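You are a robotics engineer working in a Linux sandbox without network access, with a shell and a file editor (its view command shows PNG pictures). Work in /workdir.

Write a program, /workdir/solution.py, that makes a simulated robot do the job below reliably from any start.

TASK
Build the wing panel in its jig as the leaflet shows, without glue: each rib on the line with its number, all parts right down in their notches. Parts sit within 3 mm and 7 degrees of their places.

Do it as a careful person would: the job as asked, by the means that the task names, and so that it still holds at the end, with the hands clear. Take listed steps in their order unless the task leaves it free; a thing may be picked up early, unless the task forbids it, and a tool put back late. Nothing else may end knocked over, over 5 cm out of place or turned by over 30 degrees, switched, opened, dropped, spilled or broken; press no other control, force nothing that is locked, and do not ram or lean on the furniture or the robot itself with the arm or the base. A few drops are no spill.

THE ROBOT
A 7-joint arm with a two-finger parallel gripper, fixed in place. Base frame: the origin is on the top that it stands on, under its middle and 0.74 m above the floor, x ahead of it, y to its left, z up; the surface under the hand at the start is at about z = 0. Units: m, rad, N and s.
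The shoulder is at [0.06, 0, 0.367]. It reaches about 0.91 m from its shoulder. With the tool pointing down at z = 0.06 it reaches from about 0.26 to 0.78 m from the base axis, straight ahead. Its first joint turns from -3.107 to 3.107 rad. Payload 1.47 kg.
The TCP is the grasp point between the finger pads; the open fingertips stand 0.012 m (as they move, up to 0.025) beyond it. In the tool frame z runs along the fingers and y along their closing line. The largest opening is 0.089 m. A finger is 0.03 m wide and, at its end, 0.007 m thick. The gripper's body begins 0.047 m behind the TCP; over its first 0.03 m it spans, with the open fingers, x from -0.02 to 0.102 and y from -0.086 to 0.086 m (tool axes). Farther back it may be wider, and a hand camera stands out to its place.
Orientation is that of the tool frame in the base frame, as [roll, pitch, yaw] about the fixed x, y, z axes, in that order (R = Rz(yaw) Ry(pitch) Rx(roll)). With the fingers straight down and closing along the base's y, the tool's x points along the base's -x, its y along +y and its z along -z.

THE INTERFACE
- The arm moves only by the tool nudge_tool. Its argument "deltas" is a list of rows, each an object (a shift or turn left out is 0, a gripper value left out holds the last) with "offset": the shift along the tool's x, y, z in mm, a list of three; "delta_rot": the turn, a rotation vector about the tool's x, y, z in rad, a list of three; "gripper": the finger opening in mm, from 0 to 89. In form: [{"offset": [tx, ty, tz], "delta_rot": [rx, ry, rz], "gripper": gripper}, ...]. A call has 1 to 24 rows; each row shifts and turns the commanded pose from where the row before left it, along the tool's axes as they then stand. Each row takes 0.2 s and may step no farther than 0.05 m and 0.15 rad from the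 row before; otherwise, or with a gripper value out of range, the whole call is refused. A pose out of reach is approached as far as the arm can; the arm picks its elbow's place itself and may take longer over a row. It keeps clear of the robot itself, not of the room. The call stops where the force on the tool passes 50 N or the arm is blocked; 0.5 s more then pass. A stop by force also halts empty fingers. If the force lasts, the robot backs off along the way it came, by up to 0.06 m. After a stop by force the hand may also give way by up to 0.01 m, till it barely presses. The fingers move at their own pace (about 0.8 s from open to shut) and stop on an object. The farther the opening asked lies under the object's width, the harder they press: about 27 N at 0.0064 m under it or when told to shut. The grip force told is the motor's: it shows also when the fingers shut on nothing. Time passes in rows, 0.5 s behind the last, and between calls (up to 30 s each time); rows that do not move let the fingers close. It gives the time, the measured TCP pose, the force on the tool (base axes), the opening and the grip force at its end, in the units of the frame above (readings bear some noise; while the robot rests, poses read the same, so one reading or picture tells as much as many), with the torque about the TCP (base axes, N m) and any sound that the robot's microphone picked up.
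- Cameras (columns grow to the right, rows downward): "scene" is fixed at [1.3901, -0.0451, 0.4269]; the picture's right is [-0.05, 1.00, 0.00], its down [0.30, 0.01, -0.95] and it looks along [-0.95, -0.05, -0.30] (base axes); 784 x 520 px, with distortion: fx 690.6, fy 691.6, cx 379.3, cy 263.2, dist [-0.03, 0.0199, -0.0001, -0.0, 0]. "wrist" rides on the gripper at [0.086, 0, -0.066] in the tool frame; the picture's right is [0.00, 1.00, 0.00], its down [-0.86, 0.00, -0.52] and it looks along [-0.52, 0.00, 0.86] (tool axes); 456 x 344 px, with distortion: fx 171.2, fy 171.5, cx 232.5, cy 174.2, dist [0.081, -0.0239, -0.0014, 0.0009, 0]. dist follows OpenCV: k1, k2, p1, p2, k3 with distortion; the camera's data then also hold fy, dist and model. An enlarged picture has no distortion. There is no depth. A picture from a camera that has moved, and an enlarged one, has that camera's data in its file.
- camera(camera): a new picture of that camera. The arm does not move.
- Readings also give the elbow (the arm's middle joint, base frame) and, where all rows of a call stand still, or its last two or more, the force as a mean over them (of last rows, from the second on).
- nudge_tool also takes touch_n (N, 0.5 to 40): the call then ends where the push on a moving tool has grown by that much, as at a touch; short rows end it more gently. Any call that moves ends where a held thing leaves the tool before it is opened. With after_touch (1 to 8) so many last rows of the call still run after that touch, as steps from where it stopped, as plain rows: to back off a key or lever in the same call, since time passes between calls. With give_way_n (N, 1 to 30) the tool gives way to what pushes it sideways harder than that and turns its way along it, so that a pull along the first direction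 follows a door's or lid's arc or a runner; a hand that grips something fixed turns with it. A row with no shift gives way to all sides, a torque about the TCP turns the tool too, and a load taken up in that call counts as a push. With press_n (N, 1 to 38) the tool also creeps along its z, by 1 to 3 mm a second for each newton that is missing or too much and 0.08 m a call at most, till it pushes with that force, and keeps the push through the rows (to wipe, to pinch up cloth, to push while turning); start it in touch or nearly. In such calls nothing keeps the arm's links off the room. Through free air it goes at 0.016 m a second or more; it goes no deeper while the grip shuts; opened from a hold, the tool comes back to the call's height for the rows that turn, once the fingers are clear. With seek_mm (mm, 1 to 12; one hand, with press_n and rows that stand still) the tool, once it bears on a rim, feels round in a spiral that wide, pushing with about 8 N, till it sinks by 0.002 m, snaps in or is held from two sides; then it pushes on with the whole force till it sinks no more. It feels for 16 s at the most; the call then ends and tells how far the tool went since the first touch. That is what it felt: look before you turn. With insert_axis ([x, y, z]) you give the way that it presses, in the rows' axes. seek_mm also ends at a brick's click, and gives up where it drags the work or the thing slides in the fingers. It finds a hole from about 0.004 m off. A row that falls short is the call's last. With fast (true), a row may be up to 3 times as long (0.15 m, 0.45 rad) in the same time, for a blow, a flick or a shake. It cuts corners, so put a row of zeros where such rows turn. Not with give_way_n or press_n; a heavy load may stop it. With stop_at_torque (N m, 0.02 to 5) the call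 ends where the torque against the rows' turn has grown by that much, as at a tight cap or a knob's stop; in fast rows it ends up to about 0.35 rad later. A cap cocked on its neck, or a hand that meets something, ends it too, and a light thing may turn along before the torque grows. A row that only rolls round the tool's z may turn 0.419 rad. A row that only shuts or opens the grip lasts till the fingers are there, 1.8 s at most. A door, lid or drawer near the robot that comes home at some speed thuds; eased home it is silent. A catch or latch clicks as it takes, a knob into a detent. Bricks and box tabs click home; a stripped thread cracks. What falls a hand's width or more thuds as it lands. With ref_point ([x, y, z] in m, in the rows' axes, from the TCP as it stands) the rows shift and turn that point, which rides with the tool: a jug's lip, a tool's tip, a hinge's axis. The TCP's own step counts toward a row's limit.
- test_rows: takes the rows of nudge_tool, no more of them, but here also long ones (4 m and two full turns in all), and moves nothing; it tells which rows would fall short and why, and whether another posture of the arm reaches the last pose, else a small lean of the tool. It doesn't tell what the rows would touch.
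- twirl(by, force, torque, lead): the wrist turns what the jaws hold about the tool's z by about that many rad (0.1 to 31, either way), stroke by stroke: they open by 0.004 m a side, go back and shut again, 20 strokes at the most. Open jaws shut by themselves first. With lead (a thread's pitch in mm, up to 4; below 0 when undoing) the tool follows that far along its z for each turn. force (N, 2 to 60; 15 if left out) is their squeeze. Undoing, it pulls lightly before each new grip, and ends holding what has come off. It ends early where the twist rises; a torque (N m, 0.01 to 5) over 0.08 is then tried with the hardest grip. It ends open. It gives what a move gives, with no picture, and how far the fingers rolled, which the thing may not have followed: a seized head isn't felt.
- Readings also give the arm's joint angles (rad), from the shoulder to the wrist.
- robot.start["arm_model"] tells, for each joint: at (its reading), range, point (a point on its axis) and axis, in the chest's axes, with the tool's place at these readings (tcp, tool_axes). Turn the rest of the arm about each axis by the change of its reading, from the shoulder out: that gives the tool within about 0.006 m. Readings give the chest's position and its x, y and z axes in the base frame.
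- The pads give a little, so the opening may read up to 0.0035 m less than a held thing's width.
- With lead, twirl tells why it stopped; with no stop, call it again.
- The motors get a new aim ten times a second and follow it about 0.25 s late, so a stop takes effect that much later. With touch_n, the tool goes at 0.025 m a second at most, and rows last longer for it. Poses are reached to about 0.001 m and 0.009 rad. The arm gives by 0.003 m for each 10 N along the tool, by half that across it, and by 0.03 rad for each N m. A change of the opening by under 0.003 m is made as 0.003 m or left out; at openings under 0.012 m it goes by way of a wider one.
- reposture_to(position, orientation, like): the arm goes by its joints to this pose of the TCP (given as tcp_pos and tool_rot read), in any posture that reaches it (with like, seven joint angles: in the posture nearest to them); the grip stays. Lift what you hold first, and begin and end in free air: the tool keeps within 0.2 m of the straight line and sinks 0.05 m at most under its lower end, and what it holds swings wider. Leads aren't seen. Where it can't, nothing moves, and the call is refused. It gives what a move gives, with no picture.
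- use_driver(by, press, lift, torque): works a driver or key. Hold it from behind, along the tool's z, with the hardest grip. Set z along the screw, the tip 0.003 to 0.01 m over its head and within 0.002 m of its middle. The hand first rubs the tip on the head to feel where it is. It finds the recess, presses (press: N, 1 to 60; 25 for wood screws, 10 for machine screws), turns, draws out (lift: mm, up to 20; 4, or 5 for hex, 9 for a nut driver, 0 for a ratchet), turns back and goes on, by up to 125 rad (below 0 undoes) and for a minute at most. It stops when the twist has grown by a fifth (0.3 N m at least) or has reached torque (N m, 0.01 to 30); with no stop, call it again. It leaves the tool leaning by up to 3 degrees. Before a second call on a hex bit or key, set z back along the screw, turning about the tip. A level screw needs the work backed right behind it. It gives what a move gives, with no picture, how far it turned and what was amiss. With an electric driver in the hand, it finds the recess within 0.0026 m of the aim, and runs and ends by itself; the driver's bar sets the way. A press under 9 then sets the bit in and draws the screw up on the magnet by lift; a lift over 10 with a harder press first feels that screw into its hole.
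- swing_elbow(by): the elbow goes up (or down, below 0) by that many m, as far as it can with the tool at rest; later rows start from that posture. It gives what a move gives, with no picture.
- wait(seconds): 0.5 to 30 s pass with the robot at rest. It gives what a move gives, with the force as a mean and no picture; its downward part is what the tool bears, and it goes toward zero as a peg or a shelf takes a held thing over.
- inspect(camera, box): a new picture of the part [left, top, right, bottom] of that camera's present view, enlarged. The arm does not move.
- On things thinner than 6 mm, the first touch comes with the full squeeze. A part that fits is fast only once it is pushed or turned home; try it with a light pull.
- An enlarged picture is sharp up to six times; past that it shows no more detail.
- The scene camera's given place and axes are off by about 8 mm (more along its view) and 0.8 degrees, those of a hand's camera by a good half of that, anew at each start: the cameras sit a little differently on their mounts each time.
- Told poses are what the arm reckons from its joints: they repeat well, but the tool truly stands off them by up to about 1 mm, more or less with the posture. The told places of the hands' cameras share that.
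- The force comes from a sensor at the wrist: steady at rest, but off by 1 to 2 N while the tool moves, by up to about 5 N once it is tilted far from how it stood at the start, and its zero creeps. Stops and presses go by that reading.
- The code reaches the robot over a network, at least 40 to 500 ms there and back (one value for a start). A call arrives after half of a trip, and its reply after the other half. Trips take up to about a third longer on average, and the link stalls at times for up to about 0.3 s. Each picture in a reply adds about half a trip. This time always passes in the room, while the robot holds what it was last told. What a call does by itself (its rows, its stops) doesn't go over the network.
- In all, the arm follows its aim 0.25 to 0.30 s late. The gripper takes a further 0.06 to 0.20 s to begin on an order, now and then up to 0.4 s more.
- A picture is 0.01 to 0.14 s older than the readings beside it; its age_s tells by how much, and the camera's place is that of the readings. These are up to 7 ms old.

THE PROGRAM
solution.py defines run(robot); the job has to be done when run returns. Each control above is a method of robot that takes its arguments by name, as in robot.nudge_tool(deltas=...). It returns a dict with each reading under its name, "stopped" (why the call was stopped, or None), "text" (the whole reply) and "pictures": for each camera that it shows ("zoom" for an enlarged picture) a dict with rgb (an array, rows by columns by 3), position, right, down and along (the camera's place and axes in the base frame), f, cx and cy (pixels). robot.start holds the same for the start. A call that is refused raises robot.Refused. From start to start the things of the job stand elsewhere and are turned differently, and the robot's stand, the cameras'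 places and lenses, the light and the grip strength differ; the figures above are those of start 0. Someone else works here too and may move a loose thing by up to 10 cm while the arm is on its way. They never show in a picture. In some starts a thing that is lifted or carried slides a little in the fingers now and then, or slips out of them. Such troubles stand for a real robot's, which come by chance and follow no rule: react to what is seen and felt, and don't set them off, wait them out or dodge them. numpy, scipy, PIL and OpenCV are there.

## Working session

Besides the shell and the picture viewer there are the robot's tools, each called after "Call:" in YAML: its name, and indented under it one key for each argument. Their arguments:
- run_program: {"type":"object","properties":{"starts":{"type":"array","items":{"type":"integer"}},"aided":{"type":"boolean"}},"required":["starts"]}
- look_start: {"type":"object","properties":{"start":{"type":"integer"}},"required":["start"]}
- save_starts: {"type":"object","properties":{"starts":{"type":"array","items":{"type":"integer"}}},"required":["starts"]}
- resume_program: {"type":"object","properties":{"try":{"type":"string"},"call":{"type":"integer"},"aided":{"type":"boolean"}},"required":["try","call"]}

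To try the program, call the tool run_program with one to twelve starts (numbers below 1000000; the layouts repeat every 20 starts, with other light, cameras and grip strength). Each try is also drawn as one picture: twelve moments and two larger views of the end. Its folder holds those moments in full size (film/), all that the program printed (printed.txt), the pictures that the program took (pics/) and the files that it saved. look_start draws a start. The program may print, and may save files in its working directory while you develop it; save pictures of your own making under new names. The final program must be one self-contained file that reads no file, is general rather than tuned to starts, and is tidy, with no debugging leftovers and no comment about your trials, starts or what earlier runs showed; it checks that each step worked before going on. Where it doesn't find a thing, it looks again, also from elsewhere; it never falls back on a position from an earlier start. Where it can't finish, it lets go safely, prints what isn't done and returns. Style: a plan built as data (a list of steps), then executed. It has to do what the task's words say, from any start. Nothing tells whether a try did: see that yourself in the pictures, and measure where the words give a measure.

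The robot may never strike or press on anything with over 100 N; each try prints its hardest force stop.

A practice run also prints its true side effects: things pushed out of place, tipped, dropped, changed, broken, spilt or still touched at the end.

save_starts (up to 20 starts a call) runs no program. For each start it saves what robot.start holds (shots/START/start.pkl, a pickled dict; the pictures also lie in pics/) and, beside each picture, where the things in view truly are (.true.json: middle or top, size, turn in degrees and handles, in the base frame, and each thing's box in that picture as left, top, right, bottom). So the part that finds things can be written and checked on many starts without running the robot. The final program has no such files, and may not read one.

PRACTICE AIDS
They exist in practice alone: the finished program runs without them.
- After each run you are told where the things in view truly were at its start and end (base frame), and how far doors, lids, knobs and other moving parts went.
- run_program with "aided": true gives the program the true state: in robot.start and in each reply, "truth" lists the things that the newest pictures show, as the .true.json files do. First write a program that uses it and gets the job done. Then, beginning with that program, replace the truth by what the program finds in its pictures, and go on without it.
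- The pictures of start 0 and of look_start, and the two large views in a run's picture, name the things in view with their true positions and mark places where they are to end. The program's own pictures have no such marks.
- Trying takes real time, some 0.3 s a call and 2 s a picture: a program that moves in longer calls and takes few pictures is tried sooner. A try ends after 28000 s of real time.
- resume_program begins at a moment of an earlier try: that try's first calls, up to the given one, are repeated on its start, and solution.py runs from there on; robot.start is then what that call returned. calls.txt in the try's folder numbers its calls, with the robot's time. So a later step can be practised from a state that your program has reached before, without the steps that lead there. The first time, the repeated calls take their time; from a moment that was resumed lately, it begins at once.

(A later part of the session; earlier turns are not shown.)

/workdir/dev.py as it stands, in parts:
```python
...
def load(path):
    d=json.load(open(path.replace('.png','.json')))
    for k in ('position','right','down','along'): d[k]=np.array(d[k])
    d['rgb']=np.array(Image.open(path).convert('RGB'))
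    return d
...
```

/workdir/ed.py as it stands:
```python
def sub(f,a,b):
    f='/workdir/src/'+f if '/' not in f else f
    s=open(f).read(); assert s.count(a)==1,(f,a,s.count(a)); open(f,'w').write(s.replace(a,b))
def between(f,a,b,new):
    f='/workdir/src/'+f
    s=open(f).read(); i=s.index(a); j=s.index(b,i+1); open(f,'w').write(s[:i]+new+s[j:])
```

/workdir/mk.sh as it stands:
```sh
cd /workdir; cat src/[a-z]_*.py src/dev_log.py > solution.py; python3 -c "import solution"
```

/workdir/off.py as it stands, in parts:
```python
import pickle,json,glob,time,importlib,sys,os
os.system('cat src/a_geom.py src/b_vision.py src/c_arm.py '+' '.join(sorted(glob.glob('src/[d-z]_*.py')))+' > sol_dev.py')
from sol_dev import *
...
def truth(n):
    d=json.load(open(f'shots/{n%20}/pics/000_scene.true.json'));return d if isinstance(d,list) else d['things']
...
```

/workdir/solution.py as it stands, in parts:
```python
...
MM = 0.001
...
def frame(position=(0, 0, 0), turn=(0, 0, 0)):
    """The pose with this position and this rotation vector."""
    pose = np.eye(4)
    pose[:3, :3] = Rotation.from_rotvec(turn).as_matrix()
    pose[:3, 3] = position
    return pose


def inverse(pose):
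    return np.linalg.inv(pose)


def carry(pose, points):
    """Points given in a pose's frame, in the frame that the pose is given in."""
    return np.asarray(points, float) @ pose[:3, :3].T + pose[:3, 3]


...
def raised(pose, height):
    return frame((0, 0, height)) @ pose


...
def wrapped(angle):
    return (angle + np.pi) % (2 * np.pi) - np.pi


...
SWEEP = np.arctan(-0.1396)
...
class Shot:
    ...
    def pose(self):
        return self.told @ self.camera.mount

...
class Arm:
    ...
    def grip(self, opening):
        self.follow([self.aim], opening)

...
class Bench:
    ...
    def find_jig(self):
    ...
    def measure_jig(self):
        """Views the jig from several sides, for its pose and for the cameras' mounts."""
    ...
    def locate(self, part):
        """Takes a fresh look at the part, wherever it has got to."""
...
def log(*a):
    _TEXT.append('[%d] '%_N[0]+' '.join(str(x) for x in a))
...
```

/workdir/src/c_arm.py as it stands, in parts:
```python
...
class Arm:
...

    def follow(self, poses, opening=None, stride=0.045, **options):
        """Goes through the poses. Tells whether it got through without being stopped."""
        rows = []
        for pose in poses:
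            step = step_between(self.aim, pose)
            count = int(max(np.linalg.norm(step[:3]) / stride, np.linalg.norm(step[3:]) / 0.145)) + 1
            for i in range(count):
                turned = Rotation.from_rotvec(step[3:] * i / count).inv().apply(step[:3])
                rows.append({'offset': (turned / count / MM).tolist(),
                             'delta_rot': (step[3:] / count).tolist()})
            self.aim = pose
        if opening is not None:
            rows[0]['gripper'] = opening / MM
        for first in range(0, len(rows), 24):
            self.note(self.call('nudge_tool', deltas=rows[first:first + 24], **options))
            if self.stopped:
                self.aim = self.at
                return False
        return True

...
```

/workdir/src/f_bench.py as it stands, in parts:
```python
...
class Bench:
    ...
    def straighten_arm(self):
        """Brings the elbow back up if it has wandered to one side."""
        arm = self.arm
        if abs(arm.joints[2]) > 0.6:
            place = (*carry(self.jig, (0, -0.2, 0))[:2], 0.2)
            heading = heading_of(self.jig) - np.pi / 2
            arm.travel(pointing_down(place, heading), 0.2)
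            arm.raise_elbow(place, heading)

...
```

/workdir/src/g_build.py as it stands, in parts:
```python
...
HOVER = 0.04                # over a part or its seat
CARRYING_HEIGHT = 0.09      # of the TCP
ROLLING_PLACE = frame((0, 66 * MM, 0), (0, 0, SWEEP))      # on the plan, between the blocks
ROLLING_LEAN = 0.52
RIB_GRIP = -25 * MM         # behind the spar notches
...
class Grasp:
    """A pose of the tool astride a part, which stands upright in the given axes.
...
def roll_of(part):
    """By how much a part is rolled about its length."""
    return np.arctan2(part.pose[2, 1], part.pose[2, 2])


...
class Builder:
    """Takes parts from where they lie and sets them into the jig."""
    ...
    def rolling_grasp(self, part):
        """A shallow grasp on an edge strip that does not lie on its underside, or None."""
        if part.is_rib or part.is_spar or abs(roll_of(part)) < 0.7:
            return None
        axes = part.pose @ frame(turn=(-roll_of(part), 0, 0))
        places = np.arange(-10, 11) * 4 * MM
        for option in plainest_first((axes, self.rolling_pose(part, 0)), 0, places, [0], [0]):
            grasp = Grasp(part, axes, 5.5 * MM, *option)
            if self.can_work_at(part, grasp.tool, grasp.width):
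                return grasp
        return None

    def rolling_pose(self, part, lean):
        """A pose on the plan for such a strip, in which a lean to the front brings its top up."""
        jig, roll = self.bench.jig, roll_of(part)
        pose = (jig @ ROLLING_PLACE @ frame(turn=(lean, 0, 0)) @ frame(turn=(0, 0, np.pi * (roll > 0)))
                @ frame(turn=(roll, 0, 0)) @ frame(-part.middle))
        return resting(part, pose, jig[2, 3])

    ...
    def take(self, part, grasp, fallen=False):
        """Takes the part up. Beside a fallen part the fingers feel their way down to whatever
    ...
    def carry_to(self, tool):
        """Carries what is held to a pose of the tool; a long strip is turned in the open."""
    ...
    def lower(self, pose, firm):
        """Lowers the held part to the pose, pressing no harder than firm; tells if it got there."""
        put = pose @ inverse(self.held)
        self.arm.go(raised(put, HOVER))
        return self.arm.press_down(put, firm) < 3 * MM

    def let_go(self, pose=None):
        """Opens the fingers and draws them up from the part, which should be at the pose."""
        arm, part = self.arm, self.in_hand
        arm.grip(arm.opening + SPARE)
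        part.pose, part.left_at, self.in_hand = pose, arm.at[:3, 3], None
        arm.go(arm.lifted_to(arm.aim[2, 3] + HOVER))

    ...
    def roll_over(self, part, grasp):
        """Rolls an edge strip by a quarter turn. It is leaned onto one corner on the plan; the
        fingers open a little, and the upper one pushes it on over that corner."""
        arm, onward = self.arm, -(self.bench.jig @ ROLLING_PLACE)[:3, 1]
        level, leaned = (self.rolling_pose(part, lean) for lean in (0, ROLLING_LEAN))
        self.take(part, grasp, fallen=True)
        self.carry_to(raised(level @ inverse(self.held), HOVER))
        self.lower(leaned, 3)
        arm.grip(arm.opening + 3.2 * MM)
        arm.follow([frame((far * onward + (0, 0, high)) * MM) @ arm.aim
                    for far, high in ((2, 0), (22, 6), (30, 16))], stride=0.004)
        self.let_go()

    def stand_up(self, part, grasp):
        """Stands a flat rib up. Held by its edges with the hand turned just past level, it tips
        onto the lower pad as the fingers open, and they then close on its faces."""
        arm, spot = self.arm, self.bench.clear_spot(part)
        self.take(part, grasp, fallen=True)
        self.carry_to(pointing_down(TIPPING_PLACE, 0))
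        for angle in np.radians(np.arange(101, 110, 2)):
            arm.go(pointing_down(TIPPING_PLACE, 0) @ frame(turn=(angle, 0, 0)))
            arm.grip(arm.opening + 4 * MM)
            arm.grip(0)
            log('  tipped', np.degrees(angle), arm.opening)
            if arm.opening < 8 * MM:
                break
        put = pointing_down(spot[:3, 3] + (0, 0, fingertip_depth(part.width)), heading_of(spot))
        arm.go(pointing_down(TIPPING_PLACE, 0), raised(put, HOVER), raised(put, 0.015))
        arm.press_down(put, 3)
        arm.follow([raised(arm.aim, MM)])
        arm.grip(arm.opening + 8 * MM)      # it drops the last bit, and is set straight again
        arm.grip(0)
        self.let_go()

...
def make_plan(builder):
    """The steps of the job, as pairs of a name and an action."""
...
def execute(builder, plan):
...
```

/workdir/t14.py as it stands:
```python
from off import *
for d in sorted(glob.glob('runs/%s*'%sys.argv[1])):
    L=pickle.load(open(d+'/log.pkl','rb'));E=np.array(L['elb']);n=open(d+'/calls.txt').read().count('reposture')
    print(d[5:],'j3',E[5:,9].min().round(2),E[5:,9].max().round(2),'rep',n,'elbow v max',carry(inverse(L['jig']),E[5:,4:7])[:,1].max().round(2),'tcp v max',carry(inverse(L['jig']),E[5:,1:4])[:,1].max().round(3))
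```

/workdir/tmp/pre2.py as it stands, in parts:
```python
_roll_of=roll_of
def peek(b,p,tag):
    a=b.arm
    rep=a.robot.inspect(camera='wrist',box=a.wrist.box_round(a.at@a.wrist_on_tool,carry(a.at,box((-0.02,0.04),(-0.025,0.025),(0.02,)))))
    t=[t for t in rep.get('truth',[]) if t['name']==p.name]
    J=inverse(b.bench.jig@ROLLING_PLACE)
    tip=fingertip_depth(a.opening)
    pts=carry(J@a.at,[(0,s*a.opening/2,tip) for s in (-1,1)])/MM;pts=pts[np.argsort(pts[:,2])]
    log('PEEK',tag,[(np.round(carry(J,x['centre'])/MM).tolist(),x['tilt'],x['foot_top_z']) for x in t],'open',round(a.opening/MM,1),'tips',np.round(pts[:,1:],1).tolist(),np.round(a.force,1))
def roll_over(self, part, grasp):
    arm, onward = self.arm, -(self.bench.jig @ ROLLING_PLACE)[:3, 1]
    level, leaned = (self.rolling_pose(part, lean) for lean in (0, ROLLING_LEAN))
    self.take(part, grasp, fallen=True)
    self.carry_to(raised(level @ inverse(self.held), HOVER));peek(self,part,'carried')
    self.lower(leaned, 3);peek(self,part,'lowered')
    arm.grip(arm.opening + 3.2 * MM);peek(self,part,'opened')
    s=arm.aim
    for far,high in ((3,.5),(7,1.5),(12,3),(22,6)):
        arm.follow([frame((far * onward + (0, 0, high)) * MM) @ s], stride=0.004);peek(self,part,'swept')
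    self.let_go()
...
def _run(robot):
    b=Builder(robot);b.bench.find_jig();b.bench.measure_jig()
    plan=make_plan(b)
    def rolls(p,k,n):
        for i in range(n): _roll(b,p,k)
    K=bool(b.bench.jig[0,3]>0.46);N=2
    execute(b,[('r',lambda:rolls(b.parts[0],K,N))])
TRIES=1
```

```bash
cd /workdir && python3 - <<'E'
from ed import *
sub('c_arm.py','''    def follow(self, poses, opening=None, stride=0.045, **options):
        """Goes through the poses. Tells whether it got through without being stopped."""''','''    def follow(self, poses, opening=None, stride=0.045, opening_row=0, **options):
        """Goes through the poses. Tells whether it got through without being stopped."""''')
sub('c_arm.py',"rows[0]['gripper']","rows[opening_row]['gripper']")
sub('g_build.py',"frame((0, 66 * MM, 0), (0, 0, SWEEP))","frame((0, 71 * MM, 0), (0, 0, SWEEP))")
sub('g_build.py',"ROLLING_LEAN = 0.52","ROLLING_LEAN = 0.7\nROLLING_STROKE = ((11, 0), (23, 0), (35, 5), (37, 20))      # onward and up, in mm")
sub('g_build.py',"Grasp(part, axes, 5.5 * MM, *option)","Grasp(part, axes, 7.5 * MM, *option)")
sub('g_build.py','''    """By how much a part is rolled about its length."""
    return np.arctan2(part.pose[2, 1], part.pose[2, 2])''','''    """By how much a part is rolled about its length; upside down counts as a positive roll."""
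    return wrapped(np.arctan2(part.pose[2, 1], part.pose[2, 2]) - np.pi / 4) + np.pi / 4''')
between('g_build.py','        """Rolls an edge strip by a quarter turn.','    def stand_up','''        """Rolls an edge strip by a quarter turn. It is leaned onto one corner and drawn along the
        plan; on the way the fingers open a little, and the upper one pushes it over that corner."""
        arm, onward = self.arm, -(self.bench.jig @ ROLLING_PLACE)[:3, 1]
        level, leaned = (self.rolling_pose(part, lean) for lean in (0, ROLLING_LEAN))
        self.take(part, grasp, fallen=True)
        self.carry_to(raised(level @ inverse(self.held), HOVER))
        self.lower(leaned, 3)
        stroke = [frame((far * onward + (0, 0, high)) * MM) @ arm.aim for far, high in ROLLING_STROKE]
        arm.follow(stroke, arm.opening + 3.5 * MM, opening_row=2)
        self.let_go()

''')
E
cat > tmp/pre.py <<'E'
_roll_of=roll_of
def _roll(b,p,k):
    global roll_of
    b.bench.locate(p);r=_roll_of(p);log('POSE',p.name,round(np.degrees(r)),np.round(carry(inverse(b.bench.jig)@p.pose,p.middle)/MM))
    f=r
    while (f>0)!=k or abs(f)<0.7: f+=2*np.pi*(1 if k else -1)
    roll_of=lambda part:f
    try: b.roll_over(p,b.rolling_grasp(p))
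    finally: roll_of=_roll_of
def _run(robot):
    b=Builder(robot);b.bench.find_jig();b.bench.measure_jig()
    plan=make_plan(b)
    def rolls(p,k,n):
        for i in range(n): _roll(b,p,k)
    K=bool(b.bench.jig[0,3]>0.46);N=2 if b.bench.jig[1,3]>-0.16 else 1
    execute(b,[('r',lambda:rolls(b.parts[0],K,N))]+plan[2:4]+[('r',lambda:rolls(b.parts[2],K,2))]+plan[4:5])
TRIES=2
E
sh mk.sh; cat tmp/pre.py >> solution.py
```

```text
(no output)
```

Call:
run_program:
  starts: [0,2,7]

```text
start 0: the program ran to its end; ended at 665 s after 433 calls; force stops 0; side effects: none; picture: runs/024_start0/film.png
truly, at the start (base frame, m): leading edge middle [0.612, -0.005, 0.019], turned 135.0 degrees; trailing edge middle [0.536, -0.081, 0.018], turned 135.0 degrees; spruce spar middle [0.587, -0.031, 0.016], turned 135.0 degrees; spruce spar middle [0.561, -0.056, 0.016], turned 135.0 degrees; wing rib middle [0.616, -0.374, 0.019], turned 132.0 degrees; wing rib middle [0.296, 0.087, 0.019], turned 157.0 degrees; wing rib middle [0.643, -0.396, 0.019], turned 132.0 degrees; wing rib middle [0.577, -0.318, 0.019], turned 132.0 degrees; wing rib middle [0.237, 0.121, 0.019], turned 157.0 degrees; wing rib middle [0.604, -0.339, 0.019], turned 132.0 degrees; wing rib middle [0.333, 0.087, 0.019], turned 157.0 degrees; wing rib middle [0.272, 0.116, 0.019], turned 157.0 degrees; leaflet middle [0.272, -0.337, 0.133], turned 138.0 degrees
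truly, at the end (base frame, m): leading edge middle [0.475, -0.111, 0.019], turned 135.0 degrees; trailing edge middle [0.378, -0.208, 0.018], turned 127.0 degrees; spruce spar middle [0.587, -0.031, 0.016], turned 135.0 degrees; spruce spar middle [0.446, -0.141, 0.016], turned 135.0 degrees; wing rib middle [0.616, -0.374, 0.019], turned 132.0 degrees; wing rib middle [0.296, 0.087, 0.019], turned 157.0 degrees; wing rib middle [0.643, -0.396, 0.019], turned 132.0 degrees; wing rib middle [0.577, -0.318, 0.019], turned 132.0 degrees; wing rib middle [0.237, 0.121, 0.019], turned 157.0 degrees; wing rib middle [0.604, -0.339, 0.019], turned 132.0 degrees; wing rib middle [0.333, 0.087, 0.019], turned 157.0 degrees; wing rib middle [0.272, 0.116, 0.019], turned 157.0 degrees; leaflet middle [0.272, -0.337, 0.133], turned 138.0 degrees; rib holder middle [0.618, -0.349, 0.007], turned 132.0 degrees; stick rest middle [0.574, -0.043, 0.006], turned 135.0 degrees; glue bottle middle [0.403, -0.615, 0.088], turned 155.0 degrees
Trying to seat the leading edge: the fingers did not close on the leading edge.
The wing panel is built.

start 2: the program ran to its end; ended at 858 s after 523 calls; force stops 0; side effects: none; picture: runs/024_start2/film.png
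truly, at the start (base frame, m): leading edge middle [0.536, -0.01, 0.019], turned 136.0 degrees; trailing edge middle [0.46, -0.087, 0.018], turned 136.0 degrees; spruce spar middle [0.511, -0.036, 0.016], turned 136.0 degrees; spruce spar middle [0.486, -0.061, 0.016], turned 136.0 degrees; wing rib middle [0.628, -0.37, 0.019], turned 137.0 degrees; wing rib middle [0.222, 0.007, 0.019], turned 128.0 degrees; wing rib middle [0.657, -0.389, 0.019], turned 137.0 degrees; wing rib middle [0.584, -0.318, 0.019], turned 137.0 degrees; wing rib middle [0.187, 0.066, 0.019], turned 128.0 degrees; wing rib middle [0.613, -0.337, 0.019], turned 137.0 degrees; wing rib middle [0.255, -0.01, 0.019], turned 128.0 degrees; wing rib middle [0.215, 0.045, 0.019], turned 128.0 degrees; leaflet middle [0.19, -0.407, 0.133], turned 137.0 degrees; masking tape middle [-0.078, -0.233, 0.013], turned -45.0 degrees
truly, at the end (base frame, m): leading edge middle [0.44, -0.147, 0.019], turned 135.0 degrees; trailing edge middle [0.343, -0.244, 0.018], turned 127.0 degrees; spruce spar middle [0.511, -0.036, 0.016], turned 136.0 degrees; spruce spar middle [0.411, -0.177, 0.016], turned 135.0 degrees; wing rib middle [0.628, -0.37, 0.019], turned 137.0 degrees; wing rib middle [0.222, 0.007, 0.019], turned 128.0 degrees; wing rib middle [0.657, -0.389, 0.019], turned 137.0 degrees; wing rib middle [0.584, -0.318, 0.019], turned 137.0 degrees; wing rib middle [0.187, 0.066, 0.019], turned 128.0 degrees; wing rib middle [0.613, -0.337, 0.019], turned 137.0 degrees; wing rib middle [0.255, -0.01, 0.019], turned 128.0 degrees; wing rib middle [0.215, 0.045, 0.019], turned 128.0 degrees; leaflet middle [0.19, -0.407, 0.133], turned 137.0 degrees; stick rest middle [0.498, -0.048, 0.006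], turned 136.0 degrees; rib holder middle [0.224, 0.03, 0.007], turned 128.0 degrees; rib holder middle [0.627, -0.346, 0.007], turned 137.0 degrees
Trying to seat the leading edge: the fingers did not close on the leading edge.
Trying to seat the trailing edge: the trailing edge does not come to sit right.
The wing panel is built.

start 7: the program ran to its end; ended at 475 s after 274 calls; force stops 0; side effects: none; picture: runs/024_start7/film.png
truly, at the start (base frame, m): leading edge middle [0.645, -0.037, 0.019], turned 136.0 degrees; trailing edge middle [0.569, -0.114, 0.018], turned 136.0 degrees; spruce spar middle [0.62, -0.063, 0.016], turned 136.0 degrees; spruce spar middle [0.594, -0.089, 0.016], turned 136.0 degrees; wing rib middle [0.682, -0.389, 0.019], turned 135.0 degrees; wing rib middle [0.257, 0.036, 0.019], turned 106.0 degrees; wing rib middle [0.71, -0.409, 0.019], turned 135.0 degrees; wing rib middle [0.64, -0.334, 0.019], turned 135.0 degrees; wing rib middle [0.247, 0.104, 0.019], turned 106.0 degrees; wing rib middle [0.668, -0.354, 0.019], turned 135.0 degrees; wing rib middle [0.281, 0.008, 0.019], turned 106.0 degrees; wing rib middle [0.265, 0.074, 0.019], turned 106.0 degrees; rib holder middle [0.267, 0.057, 0.007], turned 106.0 degrees; stick rest middle [0.607, -0.076, 0.006], turned 136.0 degrees
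truly, at the end (base frame, m): leading edge middle [0.511, -0.146, 0.019], turned 135.0 degrees; trailing edge middle [0.414, -0.244, 0.018], turned 127.0 degrees; spruce spar middle [0.62, -0.063, 0.016], turned 136.0 degrees; spruce spar middle [0.481, -0.177, 0.016], turned 135.0 degrees; wing rib middle [0.682, -0.389, 0.019], turned 135.0 degrees; wing rib middle [0.257, 0.036, 0.019], turned 106.0 degrees; wing rib middle [0.71, -0.409, 0.019], turned 135.0 degrees; wing rib middle [0.64, -0.334, 0.019], turned 135.0 degrees; wing rib middle [0.247, 0.104, 0.019], turned 106.0 degrees; wing rib middle [0.668, -0.354, 0.019], turned 135.0 degrees; wing rib middle [0.281, 0.008, 0.019], turned 106.0 degrees; wing rib middle [0.265, 0.074, 0.019], turned 106.0 degrees; leaflet middle [0.282, -0.371, 0.133], turned 139.0 degrees; rib holder middle [0.683, -0.364, 0.007], turned 135.0 degrees; stick rest middle [0.607, -0.076, 0.006], turned 136.0 degrees; glue bottle middle [0.439, -0.65, 0.088], turned 155.0 degrees
The wing panel is built.
```

```bash
cd /workdir && for d in runs/024*; do echo $d; grep -h "POSE\|  roll\|TROUB\|~\|misfit" $d/log.txt | cut -c1-150; done; python3 t14.py 024
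```

```text
runs/024_start0
[58] POSE leading edge 0 [ -24. -214.    7.]
[85] POSE leading edge 91 [-1. 63.  7.]
[98]     ~ nudge_tool stopped in row 15: the force on the tool changed by as much as was asked; the commanded pose now lies on the row's line, as far 
[113]   misfit 126.9
[113]   roll 140 [-3. 46.  6.]
[144]   misfit 344.9
[144]   roll 141 [-3. 52.  7.]
[155] TROUBLE the fingers did not close on the leading edge
[170]   misfit 345.7
[170]   roll 89 [-4. 46.  7.]
[199]   misfit 342.6
[199]   roll -1 [-3. 38.  7.]
[212]     ~ nudge_tool stopped in row 14: the force on the tool changed by as much as was asked; the commanded pose now lies on the row's line, as far
[225]   misfit 0.5
[231]   misfit 144.7
[231]   roll 1 [ -23. -142.    4.]
[253]   misfit 0.8
[259] POSE trailing edge 0 [ -22. -106.    6.]
[288] POSE trailing edge 92 [-3. 43.  7.]
[316]   misfit 65.5
[316]   roll 185 [-3. 44.  6.]
[347]   misfit 332.9
[347]   roll 186 [-3. 51.  6.]
[376]   misfit 335.4
[376]   roll 89 [-3. 48.  7.]
[406]   misfit 337.7
[406]   roll -1 [-4. 39.  6.]
[419]     ~ nudge_tool stopped in row 15: the force on the tool changed by as much as was asked; the commanded pose now lies on the row's line, as far
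[432]   misfit 0.7
runs/024_start2
[62] POSE leading edge 0 [  28. -207.    7.]
[90]   misfit 345.1
[90]   roll -85 [-4. 41.  8.]
[122]   misfit 342.7
[122]   roll 141 [-3. 44.  7.]
[133] TROUBLE the fingers did not close on the leading edge
[148]   misfit 343.6
[148]   roll 113 [-4. 42.  6.]
[177]   misfit 344.1
[177]   roll -1 [-4. 40.  7.]
[203]   misfit 0.5
[209]   misfit 139.5
[209]   roll 1 [  28. -135.    4.]
[231]   misfit 0.5
[237] POSE trailing edge 1 [ 27. -99.   6.]
[266] POSE trailing edge 92 [-3. 42.  7.]
[294]   misfit 67.8
[294]   roll 188 [-4. 43.  5.]
[325]   misfit 333.8
[325]   roll 190 [-2. 50.  5.]
[353]   misfit 332.5
[353]   roll 187 [-2. 55.  6.]
[366]     ~ nudge_tool stopped in row 15: the force on the tool changed by as much as was asked; the commanded pose now lies on the row's line, as far
[381]   misfit 334.7
[381]   roll 187 [-0. 55.  6.]
[409]   misfit 334.5
[409]   roll 187 [-2. 47.  6.]
[437]   misfit 333.7
[437]   roll 187 [-2. 51.  6.]
[456] TROUBLE the trailing edge does not come to sit right
[467]   misfit 335.8
[467]   roll 89 [-4. 45.  7.]
[495]   misfit 337.5
[495]   roll -1 [-3. 42.  6.]
[522]   misfit 0.7
runs/024_start7
[70] POSE leading edge 0 [ -17. -215.    7.]
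[101]   misfit 347.2
[101]   roll 0 [-1. 56.  7.]
[125]   misfit 0.8
[131]   misfit 145.5
[131]   roll 0 [ -18. -142.    4.]
[154]   misfit 0.5
[160] POSE trailing edge 1 [ -19. -106.    6.]
[177]     ~ nudge_tool stopped in row 15: the force on the tool changed by as much as was asked; the commanded pose now lies on the row's line, as far
[192] POSE trailing edge 1 [-2. 49.  6.]
[220]   misfit 336.3
[220]   roll -89 [-3. 44.  7.]
[236]     ~ nudge_tool stopped in row 15: the force on the tool changed by as much as was asked; the commanded pose now lies on the row's line, as far
[251]   misfit 52.6
[251]   roll 1 [-3. 43.  6.]
[273]   misfit 0.7
024_start0 j3 -1.12 0.61 rep 9 elbow v max 0.26 tcp v max 0.166
024_start2 j3 -2.04 0.46 rep 14 elbow v max 0.26 tcp v max 0.167
024_start7 j3 -0.83 0.48 rep 5 elbow v max 0.26 tcp v max 0.167
```

```bash
cd /workdir && python3 - <<'E'
from off import *
L=pickle.load(open('runs/024_start2/log.pkl','rb'));E=np.array(L['elb'])
np.set_printoptions(suppress=True,linewidth=200,precision=2)
i=E[:,9].argmin()
for r in E[i-16:i+6]: print(r[:14])
print(np.round([E[k,9] for k in range(1,len(E)-1) if E[k,9]<-0.9 and E[k,9]<=E[k-1,9] and E[k,9]<E[k+1,9]],2))
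E
```

```text
[329.     0.38  -0.21   0.05   0.21  -0.07   0.61  -0.36   0.42  -0.17   2.53   0.34   0.21   0.07]
[330.     0.38  -0.21   0.04   0.22  -0.07   0.61  -0.36   0.43  -0.17   2.53   0.34   0.2    0.07]
[331.     0.38  -0.21   0.04   0.22  -0.07   0.61  -0.37   0.44  -0.16   2.52   0.34   0.2    0.06]
[332.     0.38  -0.21   0.04   0.22  -0.07   0.61  -0.37   0.43  -0.16   2.52   0.34   0.2    0.06]
[333.     0.38  -0.21   0.04   0.22  -0.07   0.61  -0.36   0.43  -0.17   2.53   0.34   0.2    0.07]
[334.     0.38  -0.21   0.04   0.21  -0.07   0.61  -0.37   0.43  -0.16   2.53   0.35   0.18   0.06]
[335.     0.38  -0.21   0.08   0.18  -0.05   0.63  -0.28   0.28  -0.28   2.56   0.24   0.31   0.14]
[336.     0.36  -0.23   0.08   0.18  -0.06   0.63  -0.33   0.28  -0.28   2.59   0.26   0.28   0.08]
[337.     0.37  -0.22   0.08   0.26   0.03   0.58   0.3    0.62  -0.62   2.25  -0.3    0.81   0.88]
[338.     0.37  -0.22   0.04   0.29   0.03   0.56   0.26   0.73  -0.56   2.21  -0.27   0.74   0.89]
[339.     0.37  -0.22   0.04   0.29   0.03   0.55   0.26   0.74  -0.56   2.21  -0.26   0.74   0.89]
[340.     0.37  -0.22   0.04   0.29   0.03   0.55   0.26   0.73  -0.56   2.21  -0.26   0.74   0.89]
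[341.     0.4   -0.19   0.06   0.28   0.04   0.56   0.29   0.7   -0.55   2.14  -0.24   0.85   0.9 ]
[342.     0.4   -0.19   0.06   0.28   0.04   0.56   0.29   0.7   -0.55   2.14  -0.24   0.85   0.9 ]
[343.     0.4   -0.19   0.1    0.26   0.04   0.58   0.33   0.59  -0.59   2.17  -0.28   0.93   0.89]
[344.     0.41  -0.19   0.32  -0.01  -0.13   0.62   0.79  -0.59  -1.11   2.28  -0.56   1.21  -0.82]
[346.     0.55  -0.03   0.2    0.17  -0.12   0.61   2.04  -0.5   -2.04   2.1   -0.59   0.88  -0.45]
[347.     0.55  -0.03   0.2    0.18  -0.02   0.64  -0.22   0.25   0.15   2.13  -0.05   0.77  -0.82]
[348.     0.4   -0.21   0.16   0.12  -0.04   0.65  -0.51   0.08  -0.04   2.5    0.01   0.56  -1.35]
[351.     0.32  -0.27   0.16   0.1   -0.04   0.66  -0.64   0.01  -0.17   2.59   0.01   0.55  -1.59]
[354.     0.37  -0.22   0.09   0.18  -0.06   0.64  -0.36   0.27  -0.21   2.57   0.19   0.31   0.17]
[356.     0.37  -0.22   0.06   0.2   -0.07   0.62  -0.41   0.38  -0.15   2.55   0.25   0.23   0.12]
[-1.03 -2.04 -1.03 -1.03 -1.05 -1.04 -1.01]
```

```bash
cd /workdir && python3 - <<'E'
from ed import *
sub('f_bench.py',"abs(arm.joints[2]) > 0.6","abs(arm.joints[2]) > 0.45")
s=open('tmp/pre2.py').read()
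a=s.index("    arm.grip(arm.opening + 3.2");b=s.index("    self.let_go()")
s=s[:a]+'''    stroke = [frame((far * onward + (0, 0, high)) * MM) @ arm.aim for far, high in ROLLING_STROKE]
    arm.follow(stroke, arm.opening + 3.5 * MM, opening_row=2);peek(self,part,'swept')
'''+s[b:]
s=s.replace("execute(b,[('r',lambda:rolls(b.parts[0],K,N))])","execute(b,[('r',lambda:rolls(b.parts[2],False,2))]+plan[4:5])")
s=s.replace("    J=inverse(","    _PK.append(rep['pictures']['zoom']['rgb']);cv2.imwrite('peek%02d.png'%len(_PK),_PK[-1][...,::-1])\n    J=inverse(").replace("def peek","_PK=[]\ndef peek")
open('tmp/pre2.py','w').write(s)
E
sh mk.sh; cat tmp/pre2.py >> solution.py
```

```text
(no output)
```

Call:
run_program:
  starts: [2]
  aided: true

```text
start 2: the program ran to its end; ended at 303 s after 190 calls; force stops 0; side effects: none; picture: runs/025_start2/film.png
truly, at the start (base frame, m): leading edge middle [0.536, -0.01, 0.019], turned 136.0 degrees; trailing edge middle [0.46, -0.087, 0.018], turned 136.0 degrees; spruce spar middle [0.511, -0.036, 0.016], turned 136.0 degrees; spruce spar middle [0.486, -0.061, 0.016], turned 136.0 degrees; wing rib middle [0.628, -0.37, 0.019], turned 137.0 degrees; wing rib middle [0.222, 0.007, 0.019], turned 128.0 degrees; wing rib middle [0.657, -0.389, 0.019], turned 137.0 degrees; wing rib middle [0.584, -0.318, 0.019], turned 137.0 degrees; wing rib middle [0.187, 0.066, 0.019], turned 128.0 degrees; wing rib middle [0.613, -0.337, 0.019], turned 137.0 degrees; wing rib middle [0.255, -0.01, 0.019], turned 128.0 degrees; wing rib middle [0.215, 0.045, 0.019], turned 128.0 degrees; leaflet middle [0.19, -0.407, 0.133], turned 137.0 degrees; masking tape middle [-0.078, -0.233, 0.013], turned -45.0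 degrees
truly, at the end (base frame, m): leading edge middle [0.536, -0.01, 0.019], turned 136.0 degrees; trailing edge middle [0.343, -0.243, 0.018], turned 127.0 degrees; spruce spar middle [0.511, -0.036, 0.016], turned 136.0 degrees; spruce spar middle [0.486, -0.061, 0.016], turned 136.0 degrees; wing rib middle [0.628, -0.37, 0.019], turned 137.0 degrees; wing rib middle [0.222, 0.007, 0.019], turned 128.0 degrees; wing rib middle [0.657, -0.389, 0.019], turned 137.0 degrees; wing rib middle [0.584, -0.318, 0.019], turned 137.0 degrees; wing rib middle [0.187, 0.066, 0.019], turned 128.0 degrees; wing rib middle [0.613, -0.337, 0.019], turned 137.0 degrees; wing rib middle [0.255, -0.01, 0.019], turned 128.0 degrees; wing rib middle [0.215, 0.045, 0.019], turned 128.0 degrees; leaflet middle [0.19, -0.407, 0.133], turned 137.0 degrees; stick rest middle [0.498, -0.048, 0.006], turned 136.0 degrees; rib holder middle [0.224, 0.03, 0.007], turned 128.0 degrees; rib holder middle [0.627, -0.346, 0.007], turned 137.0 degrees
The wing panel is built.
```

```bash
cd /workdir && grep -h "POSE\|PEEK\|TROUB\|shut\|  roll" runs/025_start*/log.txt; ls runs/025_start2
```

```text
[63] POSE trailing edge 0 [ 27. -99.   6.]
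[72]   shut 0.0128 [-0.1  0.8 -0.1  0.4  1.   0.2] [ 0.  -0.1  0.7]
[75] PEEK carried [([0.0, 2.0, 45.0], 0, [0.052, 0.063])] open 12.8 tips [[-4.9, 47.2], [7.9, 47.2]] [0.  0.  0.3]
[80] PEEK lowered [([0.0, 1.0, 8.0], 40, [0.012, 0.029])] open 12.8 tips [[-5.7, 5.7], [4.0, 14.0]] [-0.9  1.1  4.6]
[82] PEEK swept [([1.0, -16.0, 6.0], 0, [0.012, 0.023])] open 16.0 tips [[-43.7, 23.8], [-31.5, 34.1]] [ 0.6 -0.2  0.3]
[94] POSE trailing edge 1 [-1. 55.  6.]
[103]   shut 0.0128 [-0.4  0.4  1.1  1.6 -3.3 -1.9] [ 0.  -0.2  0.4]
[106] PEEK carried [([0.0, 1.0, 46.0], 0, [0.052, 0.063])] open 12.8 tips [[7.0, 46.1], [-5.8, 46.2]] [0.1 0.  0.4]
[112] PEEK lowered [([1.0, -0.0, 8.0], 40, [0.012, 0.029])] open 12.8 tips [[-5.3, 4.6], [4.4, 12.9]] [-0.4  0.7  4.6]
[114] PEEK swept [([1.0, -22.0, 6.0], 90, [0.012, 0.025])] open 16.0 tips [[-43.0, 22.6], [-30.7, 32.8]] [0.1 0.1 0.3]
[126]   roll 91 [-2. 49.  7.]
[135]   shut 0.0108 [ 0.9 -0.3  1.7  5.6  1.  -4.8] [ 0.  -0.2  0.2]
[141] PEEK carried [([1.0, -0.0, 46.0], 91, [0.051, 0.065])] open 10.8 tips [[-6.2, 45.4], [4.6, 45.4]] [ 0.  -0.3  0.3]
[146] PEEK lowered [([1.0, -1.0, 8.0], 52, [0.012, 0.029])] open 10.8 tips [[-4.6, 4.7], [3.7, 11.6]] [-0.6  0.9  4.1]
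[148] PEEK swept [([1.0, -27.0, 6.0], 0, [0.012, 0.023])] open 14.8 tips [[-43.0, 22.5], [-31.5, 31.9]] [-0.1  0.   0.2]
[160]   roll 0 [-3. 44.  5.]
[164]   shut 0.0128 [-1.6 -0.3 -0.1  1.5  1.5 -1.9] [-0.1 -0.1  0.2]
calls.txt
film
film.png
log.pkl
log.txt
peek01.png
peek02.png
peek03.png
peek04.png
peek05.png
peek06.png
peek07.png
peek08.png
peek09.png
pics
printed.txt
solution.py
```

```bash
cd /workdir && python3 - <<'E'
from ed import *
sub('g_build.py',"ROLLING_LEAN = 0.7\n","ROLLING_LEAN = 0.68\n")
sub('g_build.py',"Grasp(part, axes, 7.5 * MM, *option)","Grasp(part, axes, part.high[2] / 2 + 0.7 * MM, *option)")
s=open('tmp/pre.py').read()
a=s.index("    K=bool");s=s[:a]+'''    K=bool(b.bench.jig[0,3]>0.46)
    execute(b,[('r',lambda:rolls(b.parts[0],True,1))]+plan[2:3]+[('r',lambda:rolls(b.parts[2],K,2))]+plan[4:5])
TRIES=2
'''
open('tmp/pre.py','w').write(s)
E
sh mk.sh; cat tmp/pre.py >> solution.py
```

```text
(no output)
```

Call:
run_program:
  starts: [1,2,3]

```text
start 1: the program ran to its end; ended at 446 s after 241 calls; force stops 0; side effects: none; picture: runs/026_start1/film.png
truly, at the start (base frame, m): leading edge middle [0.586, 0.026, 0.019], turned 135.0 degrees; trailing edge middle [0.51, -0.051, 0.018], turned 135.0 degrees; spruce spar middle [0.56, 0.001, 0.016], turned 135.0 degrees; spruce spar middle [0.535, -0.025, 0.016], turned 135.0 degrees; wing rib middle [0.659, -0.343, 0.019], turned 134.0 degrees; wing rib middle [0.212, 0.026, 0.019], turned 105.0 degrees; wing rib middle [0.686, -0.363, 0.019], turned 134.0 degrees; wing rib middle [0.618, -0.288, 0.019], turned 134.0 degrees; wing rib middle [0.202, 0.094, 0.019], turned 105.0 degrees; wing rib middle [0.646, -0.308, 0.019], turned 134.0 degrees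; wing rib middle [0.235, -0.003, 0.019], turned 105.0 degrees; wing rib middle [0.22, 0.063, 0.019], turned 105.0 degrees; stick rest middle [0.548, -0.012, 0.006], turned 135.0 degrees; rib holder middle [0.222, 0.046, 0.007], turned 105.0 degrees
truly, at the end (base frame, m): leading edge middle [0.476, -0.111, 0.019], turned 135.0 degrees; trailing edge middle [0.379, -0.208, 0.018], turned 127.0 degrees; spruce spar middle [0.56, 0.001, 0.016], turned 135.0 degrees; spruce spar middle [0.535, -0.025, 0.016], turned 135.0 degrees; wing rib middle [0.659, -0.343, 0.019], turned 134.0 degrees; wing rib middle [0.212, 0.026, 0.019], turned 105.0 degrees; wing rib middle [0.686, -0.363, 0.019], turned 134.0 degrees; wing rib middle [0.618, -0.288, 0.019], turned 134.0 degrees; wing rib middle [0.202, 0.094, 0.019], turned 105.0 degrees; wing rib middle [0.646, -0.308, 0.019], turned 134.0 degrees; wing rib middle [0.235, -0.003, 0.019], turned 105.0 degrees; wing rib middle [0.22, 0.063, 0.019], turned 105.0 degrees; leaflet middle [0.225, -0.338, 0.133], turned 133.0 degrees; rib holder middle [0.222, 0.046, 0.007], turned 105.0 degrees; stick rest middle [0.548, -0.012, 0.006], turned 135.0 degrees; rib holder middle [0.66, -0.318, 0.007], turned 134.0 degrees
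The wing panel is built.

start 2: the program ran to its end; ended at 404 s after 251 calls; force stops 0; side effects: none; picture: runs/026_start2/film.png
truly, at the start (base frame, m): leading edge middle [0.536, -0.01, 0.019], turned 136.0 degrees; trailing edge middle [0.46, -0.087, 0.018], turned 136.0 degrees; spruce spar middle [0.511, -0.036, 0.016], turned 136.0 degrees; spruce spar middle [0.486, -0.061, 0.016], turned 136.0 degrees; wing rib middle [0.628, -0.37, 0.019], turned 137.0 degrees; wing rib middle [0.222, 0.007, 0.019], turned 128.0 degrees; wing rib middle [0.657, -0.389, 0.019], turned 137.0 degrees; wing rib middle [0.584, -0.318, 0.019], turned 137.0 degrees; wing rib middle [0.187, 0.066, 0.019], turned 128.0 degrees; wing rib middle [0.613, -0.337, 0.019], turned 137.0 degrees; wing rib middle [0.255, -0.01, 0.019], turned 128.0 degrees; wing rib middle [0.215, 0.045, 0.019], turned 128.0 degrees; leaflet middle [0.19, -0.407, 0.133], turned 137.0 degrees; masking tape middle [-0.078, -0.233, 0.013], turned -45.0 degrees
truly, at the end (base frame, m): leading edge middle [0.44, -0.146, 0.019], turned 135.0 degrees; trailing edge middle [0.344, -0.244, 0.018], turned 127.0 degrees; spruce spar middle [0.511, -0.036, 0.016], turned 136.0 degrees; spruce spar middle [0.486, -0.061, 0.016], turned 136.0 degrees; wing rib middle [0.628, -0.37, 0.019], turned 137.0 degrees; wing rib middle [0.222, 0.007, 0.019], turned 128.0 degrees; wing rib middle [0.657, -0.389, 0.019], turned 137.0 degrees; wing rib middle [0.584, -0.318, 0.019], turned 137.0 degrees; wing rib middle [0.187, 0.066, 0.019], turned 128.0 degrees; wing rib middle [0.613, -0.337, 0.019], turned 137.0 degrees; wing rib middle [0.255, -0.01, 0.019], turned 128.0 degrees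; wing rib middle [0.215, 0.045, 0.019], turned 128.0 degrees; leaflet middle [0.19, -0.407, 0.133], turned 137.0 degrees; stick rest middle [0.498, -0.048, 0.006], turned 136.0 degrees; rib holder middle [0.224, 0.03, 0.007], turned 128.0 degrees; rib holder middle [0.627, -0.346, 0.007], turned 137.0 degrees
Trying to r: the trailing edge is no longer where it was.
The wing panel is built.

start 3: the program ran to its end; ended at 265 s after 168 calls; force stops 0; side effects: none; picture: runs/026_start3/film.png
truly, at the start (base frame, m): leading edge middle [0.419, -0.196, 0.019], turned -21.0 degrees; trailing edge middle [0.577, -0.135, 0.018], turned 138.0 degrees; spruce spar middle [0.625, -0.081, 0.016], turned 138.0 degrees; spruce spar middle [0.601, -0.108, 0.016], turned 138.0 degrees; wing rib middle [0.664, -0.4, 0.019], turned 140.0 degrees; wing rib middle [0.348, 0.056, 0.019], turned 139.0 degrees; wing rib middle [0.694, -0.418, 0.019], turned 140.0 degrees; wing rib middle [0.618, -0.35, 0.019], turned 140.0 degrees; wing rib middle [0.303, 0.107, 0.019], turned 139.0 degrees; wing rib middle [0.648, -0.367, 0.019], turned 140.0 degrees; wing rib middle [0.383, 0.045, 0.019], turned 139.0 degrees; wing rib middle [0.334, 0.091, 0.019], turned 139.0 degrees; rib holder middle [0.345, 0.078, 0.007], turned 139.0 degrees; stick rest middle [0.613, -0.095, 0.006], turned 138.0 degrees
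truly, at the end (base frame, m): leading edge middle [0.428, -0.19, 0.019], turned -16.0 degrees; trailing edge middle [0.444, -0.218, 0.029], turned -54.0 degrees; spruce spar middle [0.625, -0.081, 0.016], turned 138.0 degrees; spruce spar middle [0.601, -0.108, 0.016], turned 138.0 degrees; wing rib middle [0.664, -0.4, 0.019], turned 140.0 degrees; wing rib middle [0.348, 0.056, 0.019], turned 139.0 degrees; wing rib middle [0.694, -0.418, 0.019], turned 140.0 degrees; wing rib middle [0.618, -0.35, 0.019], turned 140.0 degrees; wing rib middle [0.303, 0.107, 0.019], turned 139.0 degrees; wing rib middle [0.648, -0.367, 0.019], turned 140.0 degrees; wing rib middle [0.383, 0.045, 0.019], turned 139.0 degrees; wing rib middle [0.334, 0.091, 0.019], turned 139.0 degrees; leaflet middle [0.269, -0.391, 0.133], turned 125.0 degrees; rib holder middle [0.345, 0.078, 0.007], turned 139.0 degrees; masking tape middle [-0.007, -0.233, 0.013], turned -45.0 degrees; stick rest middle [0.613, -0.095, 0.006], turned 138.0 degrees
Trying to seat the leading edge: the leading edge is nowhere to be seen.
Trying to seat the leading edge: the leading edge is nowhere to be seen.
Not done: seat the leading edge; r; seat the trailing edge.
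```

```bash
cd /workdir && for d in runs/026*; do echo $d; grep -h "POSE\|  roll\|TROUB" $d/log.txt | cut -c1-150; done; python3 t14.py 026
```

```text
runs/026_start1
[70] POSE leading edge -1 [  20. -217.    7.]
[101]   roll -92 [-4. 40.  7.]
[132]   roll 0 [-2. 45.  7.]
[161] POSE trailing edge 2 [  19. -109.    6.]
[189] POSE trailing edge 1 [-1. 51.  6.]
[218]   roll 1 [-1. 53.  6.]
runs/026_start2
[62] POSE leading edge 0 [  28. -207.    7.]
[94]   roll -1 [ 1. 65.  7.]
[125] POSE trailing edge 0 [ 28. -99.   6.]
[154] POSE trailing edge 1 [-2. 56.  6.]
[156] TROUBLE the trailing edge is no longer where it was
[171] POSE trailing edge 1 [-48.  55.   6.]
[200] POSE trailing edge 1 [-1. 51.  6.]
[228]   roll 1 [-2. 54.  6.]
runs/026_start3
[67] POSE leading edge 183 [-38. -97.   5.]
[129] TROUBLE the leading edge is nowhere to be seen
[166] TROUBLE the leading edge is nowhere to be seen
026_start1 j3 -0.81 0.6 rep 5 elbow v max 0.27 tcp v max 0.166
026_start2 j3 -0.75 0.44 rep 5 elbow v max 0.2 tcp v max 0.166
026_start3 j3 -0.71 0.45 rep 2 elbow v max 0.27 tcp v max 0.155
```

```bash
cd /workdir && python3 - <<'E'
from off import *
for n in range(20):
    t=truth(n);print(n,[(x['name'][:5],x['centre'],x['yaw']) for x in t if 'edge' in x['name']])
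E
grep -v "ease\|    ~" runs/026_start3/log.txt | cut -c1-230 | head -60
```

```text
0 [('leadi', [0.612, -0.005, 0.019], 135.0), ('trail', [0.536, -0.081, 0.018], 135.0)]
1 [('leadi', [0.586, 0.026, 0.019], 135.0), ('trail', [0.51, -0.051, 0.018], 135.0)]
2 [('leadi', [0.536, -0.01, 0.019], 136.0), ('trail', [0.46, -0.087, 0.018], 136.0)]
3 [('leadi', [0.419, -0.196, 0.019], -21.0), ('trail', [0.577, -0.135, 0.018], 138.0)]
4 [('leadi', [0.638, -0.041, 0.016], -54.0), ('trail', [0.527, -0.086, 0.018], 132.0)]
5 [('leadi', [0.576, 0.027, 0.019], 133.0), ('trail', [0.497, -0.047, 0.018], 133.0)]
6 [('leadi', [0.554, -0.035, 0.019], 133.0), ('trail', [0.475, -0.108, 0.018], 133.0)]
7 [('leadi', [0.645, -0.037, 0.019], 136.0), ('trail', [0.569, -0.114, 0.018], 136.0)]
8 [('leadi', [0.631, -0.041, 0.019], 135.0), ('trail', [0.555, -0.117, 0.018], 135.0)]
9 [('leadi', [0.587, -0.045, 0.007], 133.0), ('trail', [0.454, -0.091, 0.018], 132.0)]
10 [('leadi', [0.625, -0.037, 0.019], 137.0), ('trail', [0.55, -0.116, 0.018], 137.0)]
11 [('leadi', [0.636, -0.032, 0.019], 132.0), ('trail', [0.556, -0.104, 0.018], 132.0)]
12 [('leadi', [0.511, 0.021, 0.019], 139.0), ('trail', [0.44, -0.06, 0.018], 139.0)]
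13 [('leadi', [0.498, -0.226, 0.019], 120.0), ('trail', [0.476, -0.024, 0.018], 134.0)]
14 [('leadi', [0.492, -0.024, 0.019], 135.0), ('trail', [0.415, -0.1, 0.018], 135.0)]
15 [('leadi', [0.667, -0.06, 0.019], 136.0), ('trail', [0.592, -0.138, 0.018], 136.0)]
16 [('leadi', [0.561, -0.036, 0.019], 131.0), ('trail', [0.479, -0.107, 0.018], 131.0)]
17 [('leadi', [0.621, -0.013, 0.019], 134.0), ('trail', [0.544, -0.088, 0.018], 134.0)]
18 [('leadi', [0.629, -0.024, 0.019], 138.0), ('trail', [0.557, -0.105, 0.018], 138.0)]
19 [('leadi', [0.613, -0.009, 0.019], 137.0), ('trail', [0.539, -0.088, 0.018], 137.0)]
[20] jig [ 0.482  -0.1758  0.0122  0.0001 -0.0001  2.3547] 0.91 True
[28]        | trailing edge 25930 [0.82 0.73] [ 0.   -0.06  1.  ] 159 | trailing edge 25467 [0.76 0.76] [ 0.    1.   -0.03] -21 | trailing edge 25870 [0.8 0.7] [ 0.    1.   -0.01] 159
[28]   identify [ 0.43  -0.199  0.018] trailing edge 0.82
[34]        | leading edge 23587 [0.75 0.8 ] [-0.   -0.05 -1.  ] 138 | leading edge 23553 [0.71 0.78] [-0.   -0.11 -0.99] 138 | leading edge 23133 [0.73 0.69] [ 0.   -0.04  1.  ] -42
[34]   identify [ 0.577 -0.135  0.018] leading edge 0.75
[40]        | lower spar 16213 [1. 1.] [-0.    0.01  1.  ] 138
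[40]   identify [ 0.602 -0.108  0.018] lower spar 1.0
[46]        | top spar 16394 [0.99 0.99] [-0.    0.01  1.  ] 138
[46]   identify [ 0.626 -0.081  0.018] top spar 0.99
[53]        | rib 3 4087 [0.93 0.94] [ 0. -0.  1.] 50 | rib 4 4008 [0.87 0.89] [-0.  0.  1.] 50 | rib 5 3921 [0.86 0.89] [-0.01  0.    1.  ] 50
[53]   identify [ 0.696 -0.416  0.018] rib 3 0.93
[57]        | rib 1 3473 [0.96 0.96] [ 0.   -0.01  1.  ] 50 | rib 2 3416 [0.92 0.92] [-0.   -0.01  1.  ] 50 | rib 2 3094 [0.78 0.74] [ 0.03  0.01 -1.  ] 50
[57]   identify [ 0.666 -0.399  0.018] rib 1 0.96
[57]        | rib 6 2712 [0.93 0.94] [-0.  0.  1.] 50 | rib 7 2670 [0.88 0.91] [-0.01  0.    1.  ] 50 | rib 8 2609 [0.87 0.9 ] [-0.02  0.    1.  ] 50
[57]   identify [ 0.649 -0.366  0.018] rib 6 0.93
[57]        | rib 4 2903 [0.92 0.92] [0. 0. 1.] 50 | rib 5 2865 [0.87 0.89] [-0.01  0.    1.  ] 50 | rib 2 2773 [0.81 0.82] [0.01 0.   1.  ] 50
[57]   identify [ 0.619 -0.348  0.018] rib 4 0.92
[63]        | rib 7 4518 [0.97 0.96] [-0.  0.  1.] 49 | rib 8 4412 [0.91 0.91] [-0.01 -0.    1.  ] 49 | rib 6 4399 [0.87 0.87] [ 0.01 -0.    1.  ] 49
[63]   identify [0.385 0.045 0.018] rib 7 0.97
[67]        | rib 2 4202 [0.97 0.96] [-0.  0.  1.] 49 | rib 3 4113 [0.91 0.92] [-0.01  0.    1.  ] 49 | rib 1 4122 [0.89 0.9 ] [0.01 0.   1.  ] 49
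[67]   identify [0.349 0.056 0.018] rib 2 0.97
[67]        | rib 8 4183 [0.92 0.94] [0. 0. 1.] 49 | rib 6 3895 [0.8  0.82] [0.02 0.01 1.  ] 49 | rib 8 3666 [0.51 0.49] [-0.05 -0.03  1.  ] -130
[67]   identify [0.335 0.092 0.018] rib 8 0.92
[67]        | rib 5 5805 [0.94 0.96] [0. 0. 1.] 49 | rib 6 5733 [0.86 0.9 ] [-0.01  0.    1.  ] 49 | rib 4 5634 [0.85 0.89] [0.01 0.01 1.  ] 49
[67]   identify [0.303 0.108 0.018] rib 5 0.94
[67] POSE leading edge 183 [-38. -97.   5.]
[69]   hover 0.97 [ 1.2 -0.2  0.3  0.  -0.2  1.4]
[76]   shut 0.0128 [ 0.2 -0.   1.5  0.6 -0.1 -0.5] [ 0.  -0.2  0. ]
[88] leading edge
[98]        | trailing edge 22605 [0.85 0.89] [-0.07  0.03  1.  ] -54 | leading edge 22181 [0.78 0.78] [0.07 0.03 1.  ] 126 | trailing edge 21865 [0.72 0.75] [ 0.07  0.02 -1.  ] 126
[98]   identify [ 0.44  -0.216  0.018] trailing edge 0.85
[109]        | rib 6 7471 [0.47 0.43] [-0.   -0.02 -1.  ] 164 | rib 4 8396 [0.31 0.31] [ 0.09  0.04 -1.  ] 161 | rib 6 7752 [0.38 0.31] [-0.02  0.04  1.  ] -17
[109]   identify [ 0.348 -0.166  0.018] rib 6 0.47
[121]        | rib 5 7293 [0.54 0.48] [-0.01  0.03 -1.  ] -16 | rib 5 7346 [0.5  0.45] [-0.   -0.02 -1.  ] 164 | rib 5 7587 [0.33 0.28] [ 0.02 -0.04  1.  ] 161
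[121]   identify [ 0.343 -0.164  0.018] rib 5 0.54
[129]        | rib 4 6709 [0.55 0.51] [-0.01  0.03 -1.  ] -16 | rib 1 7213 [0.5 0.4] [-0.   -0.02  1.  ] 163 | rib 1 6892 [0.49 0.46] [ 0.   -0.04 -1.  ] 164
[129]   identify [ 0.344 -0.165  0.018] rib 4 0.55
[129] TROUBLE the leading edge is nowhere to be seen
[130] leading edge
[136]        | rib 5 7253 [0.5  0.45] [-0.01  0.03 -1.  ] -16 | rib 5 7254 [0.47 0.43] [-0.   -0.02 -1.  ] 164 | rib 5 7152 [0.37 0.31] [-0.01 -0.02  1.  ] 163
[136]   identify [ 0.343 -0.164  0.018] rib 5 0.5
[146]        | rib 4 8435 [0.31 0.3 ] [ 0.09  0.05 -0.99] 160 | rib 6 7792 [0.36 0.29] [-0.02  0.04  1.  ] -17 | rib 4 8218 [0.3  0.24] [-0.09  0.06  0.99] -20
[146]   identify [ 0.348 -0.167  0.018] rib 4 0.31
[158]        | rib 5 7148 [0.53 0.46] [-0.01  0.03 -1.  ] -16 | rib 5 7235 [0.47 0.44] [ 0.   -0.03 -1.  ] 164 | rib 5 7586 [0.27 0.23] [-0.04  0.05  1.  ] -18
[158]   identify [ 0.343 -0.163  0.018] rib 5 0.53
[166]        | rib 3 7024 [0.47 0.39] [-0.01 -0.02  1.  ] 163 | rib 3 6735 [0.48 0.43] [ 0.   -0.03 -1.  ] 164 | rib 4 6746 [0.47 0.42] [ 0.   -0.03 -1.  ] 164
[166]   identify [ 0.345 -0.165  0.018] rib 3 0.47
[166] TROUBLE the leading edge is nowhere to be seen
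```

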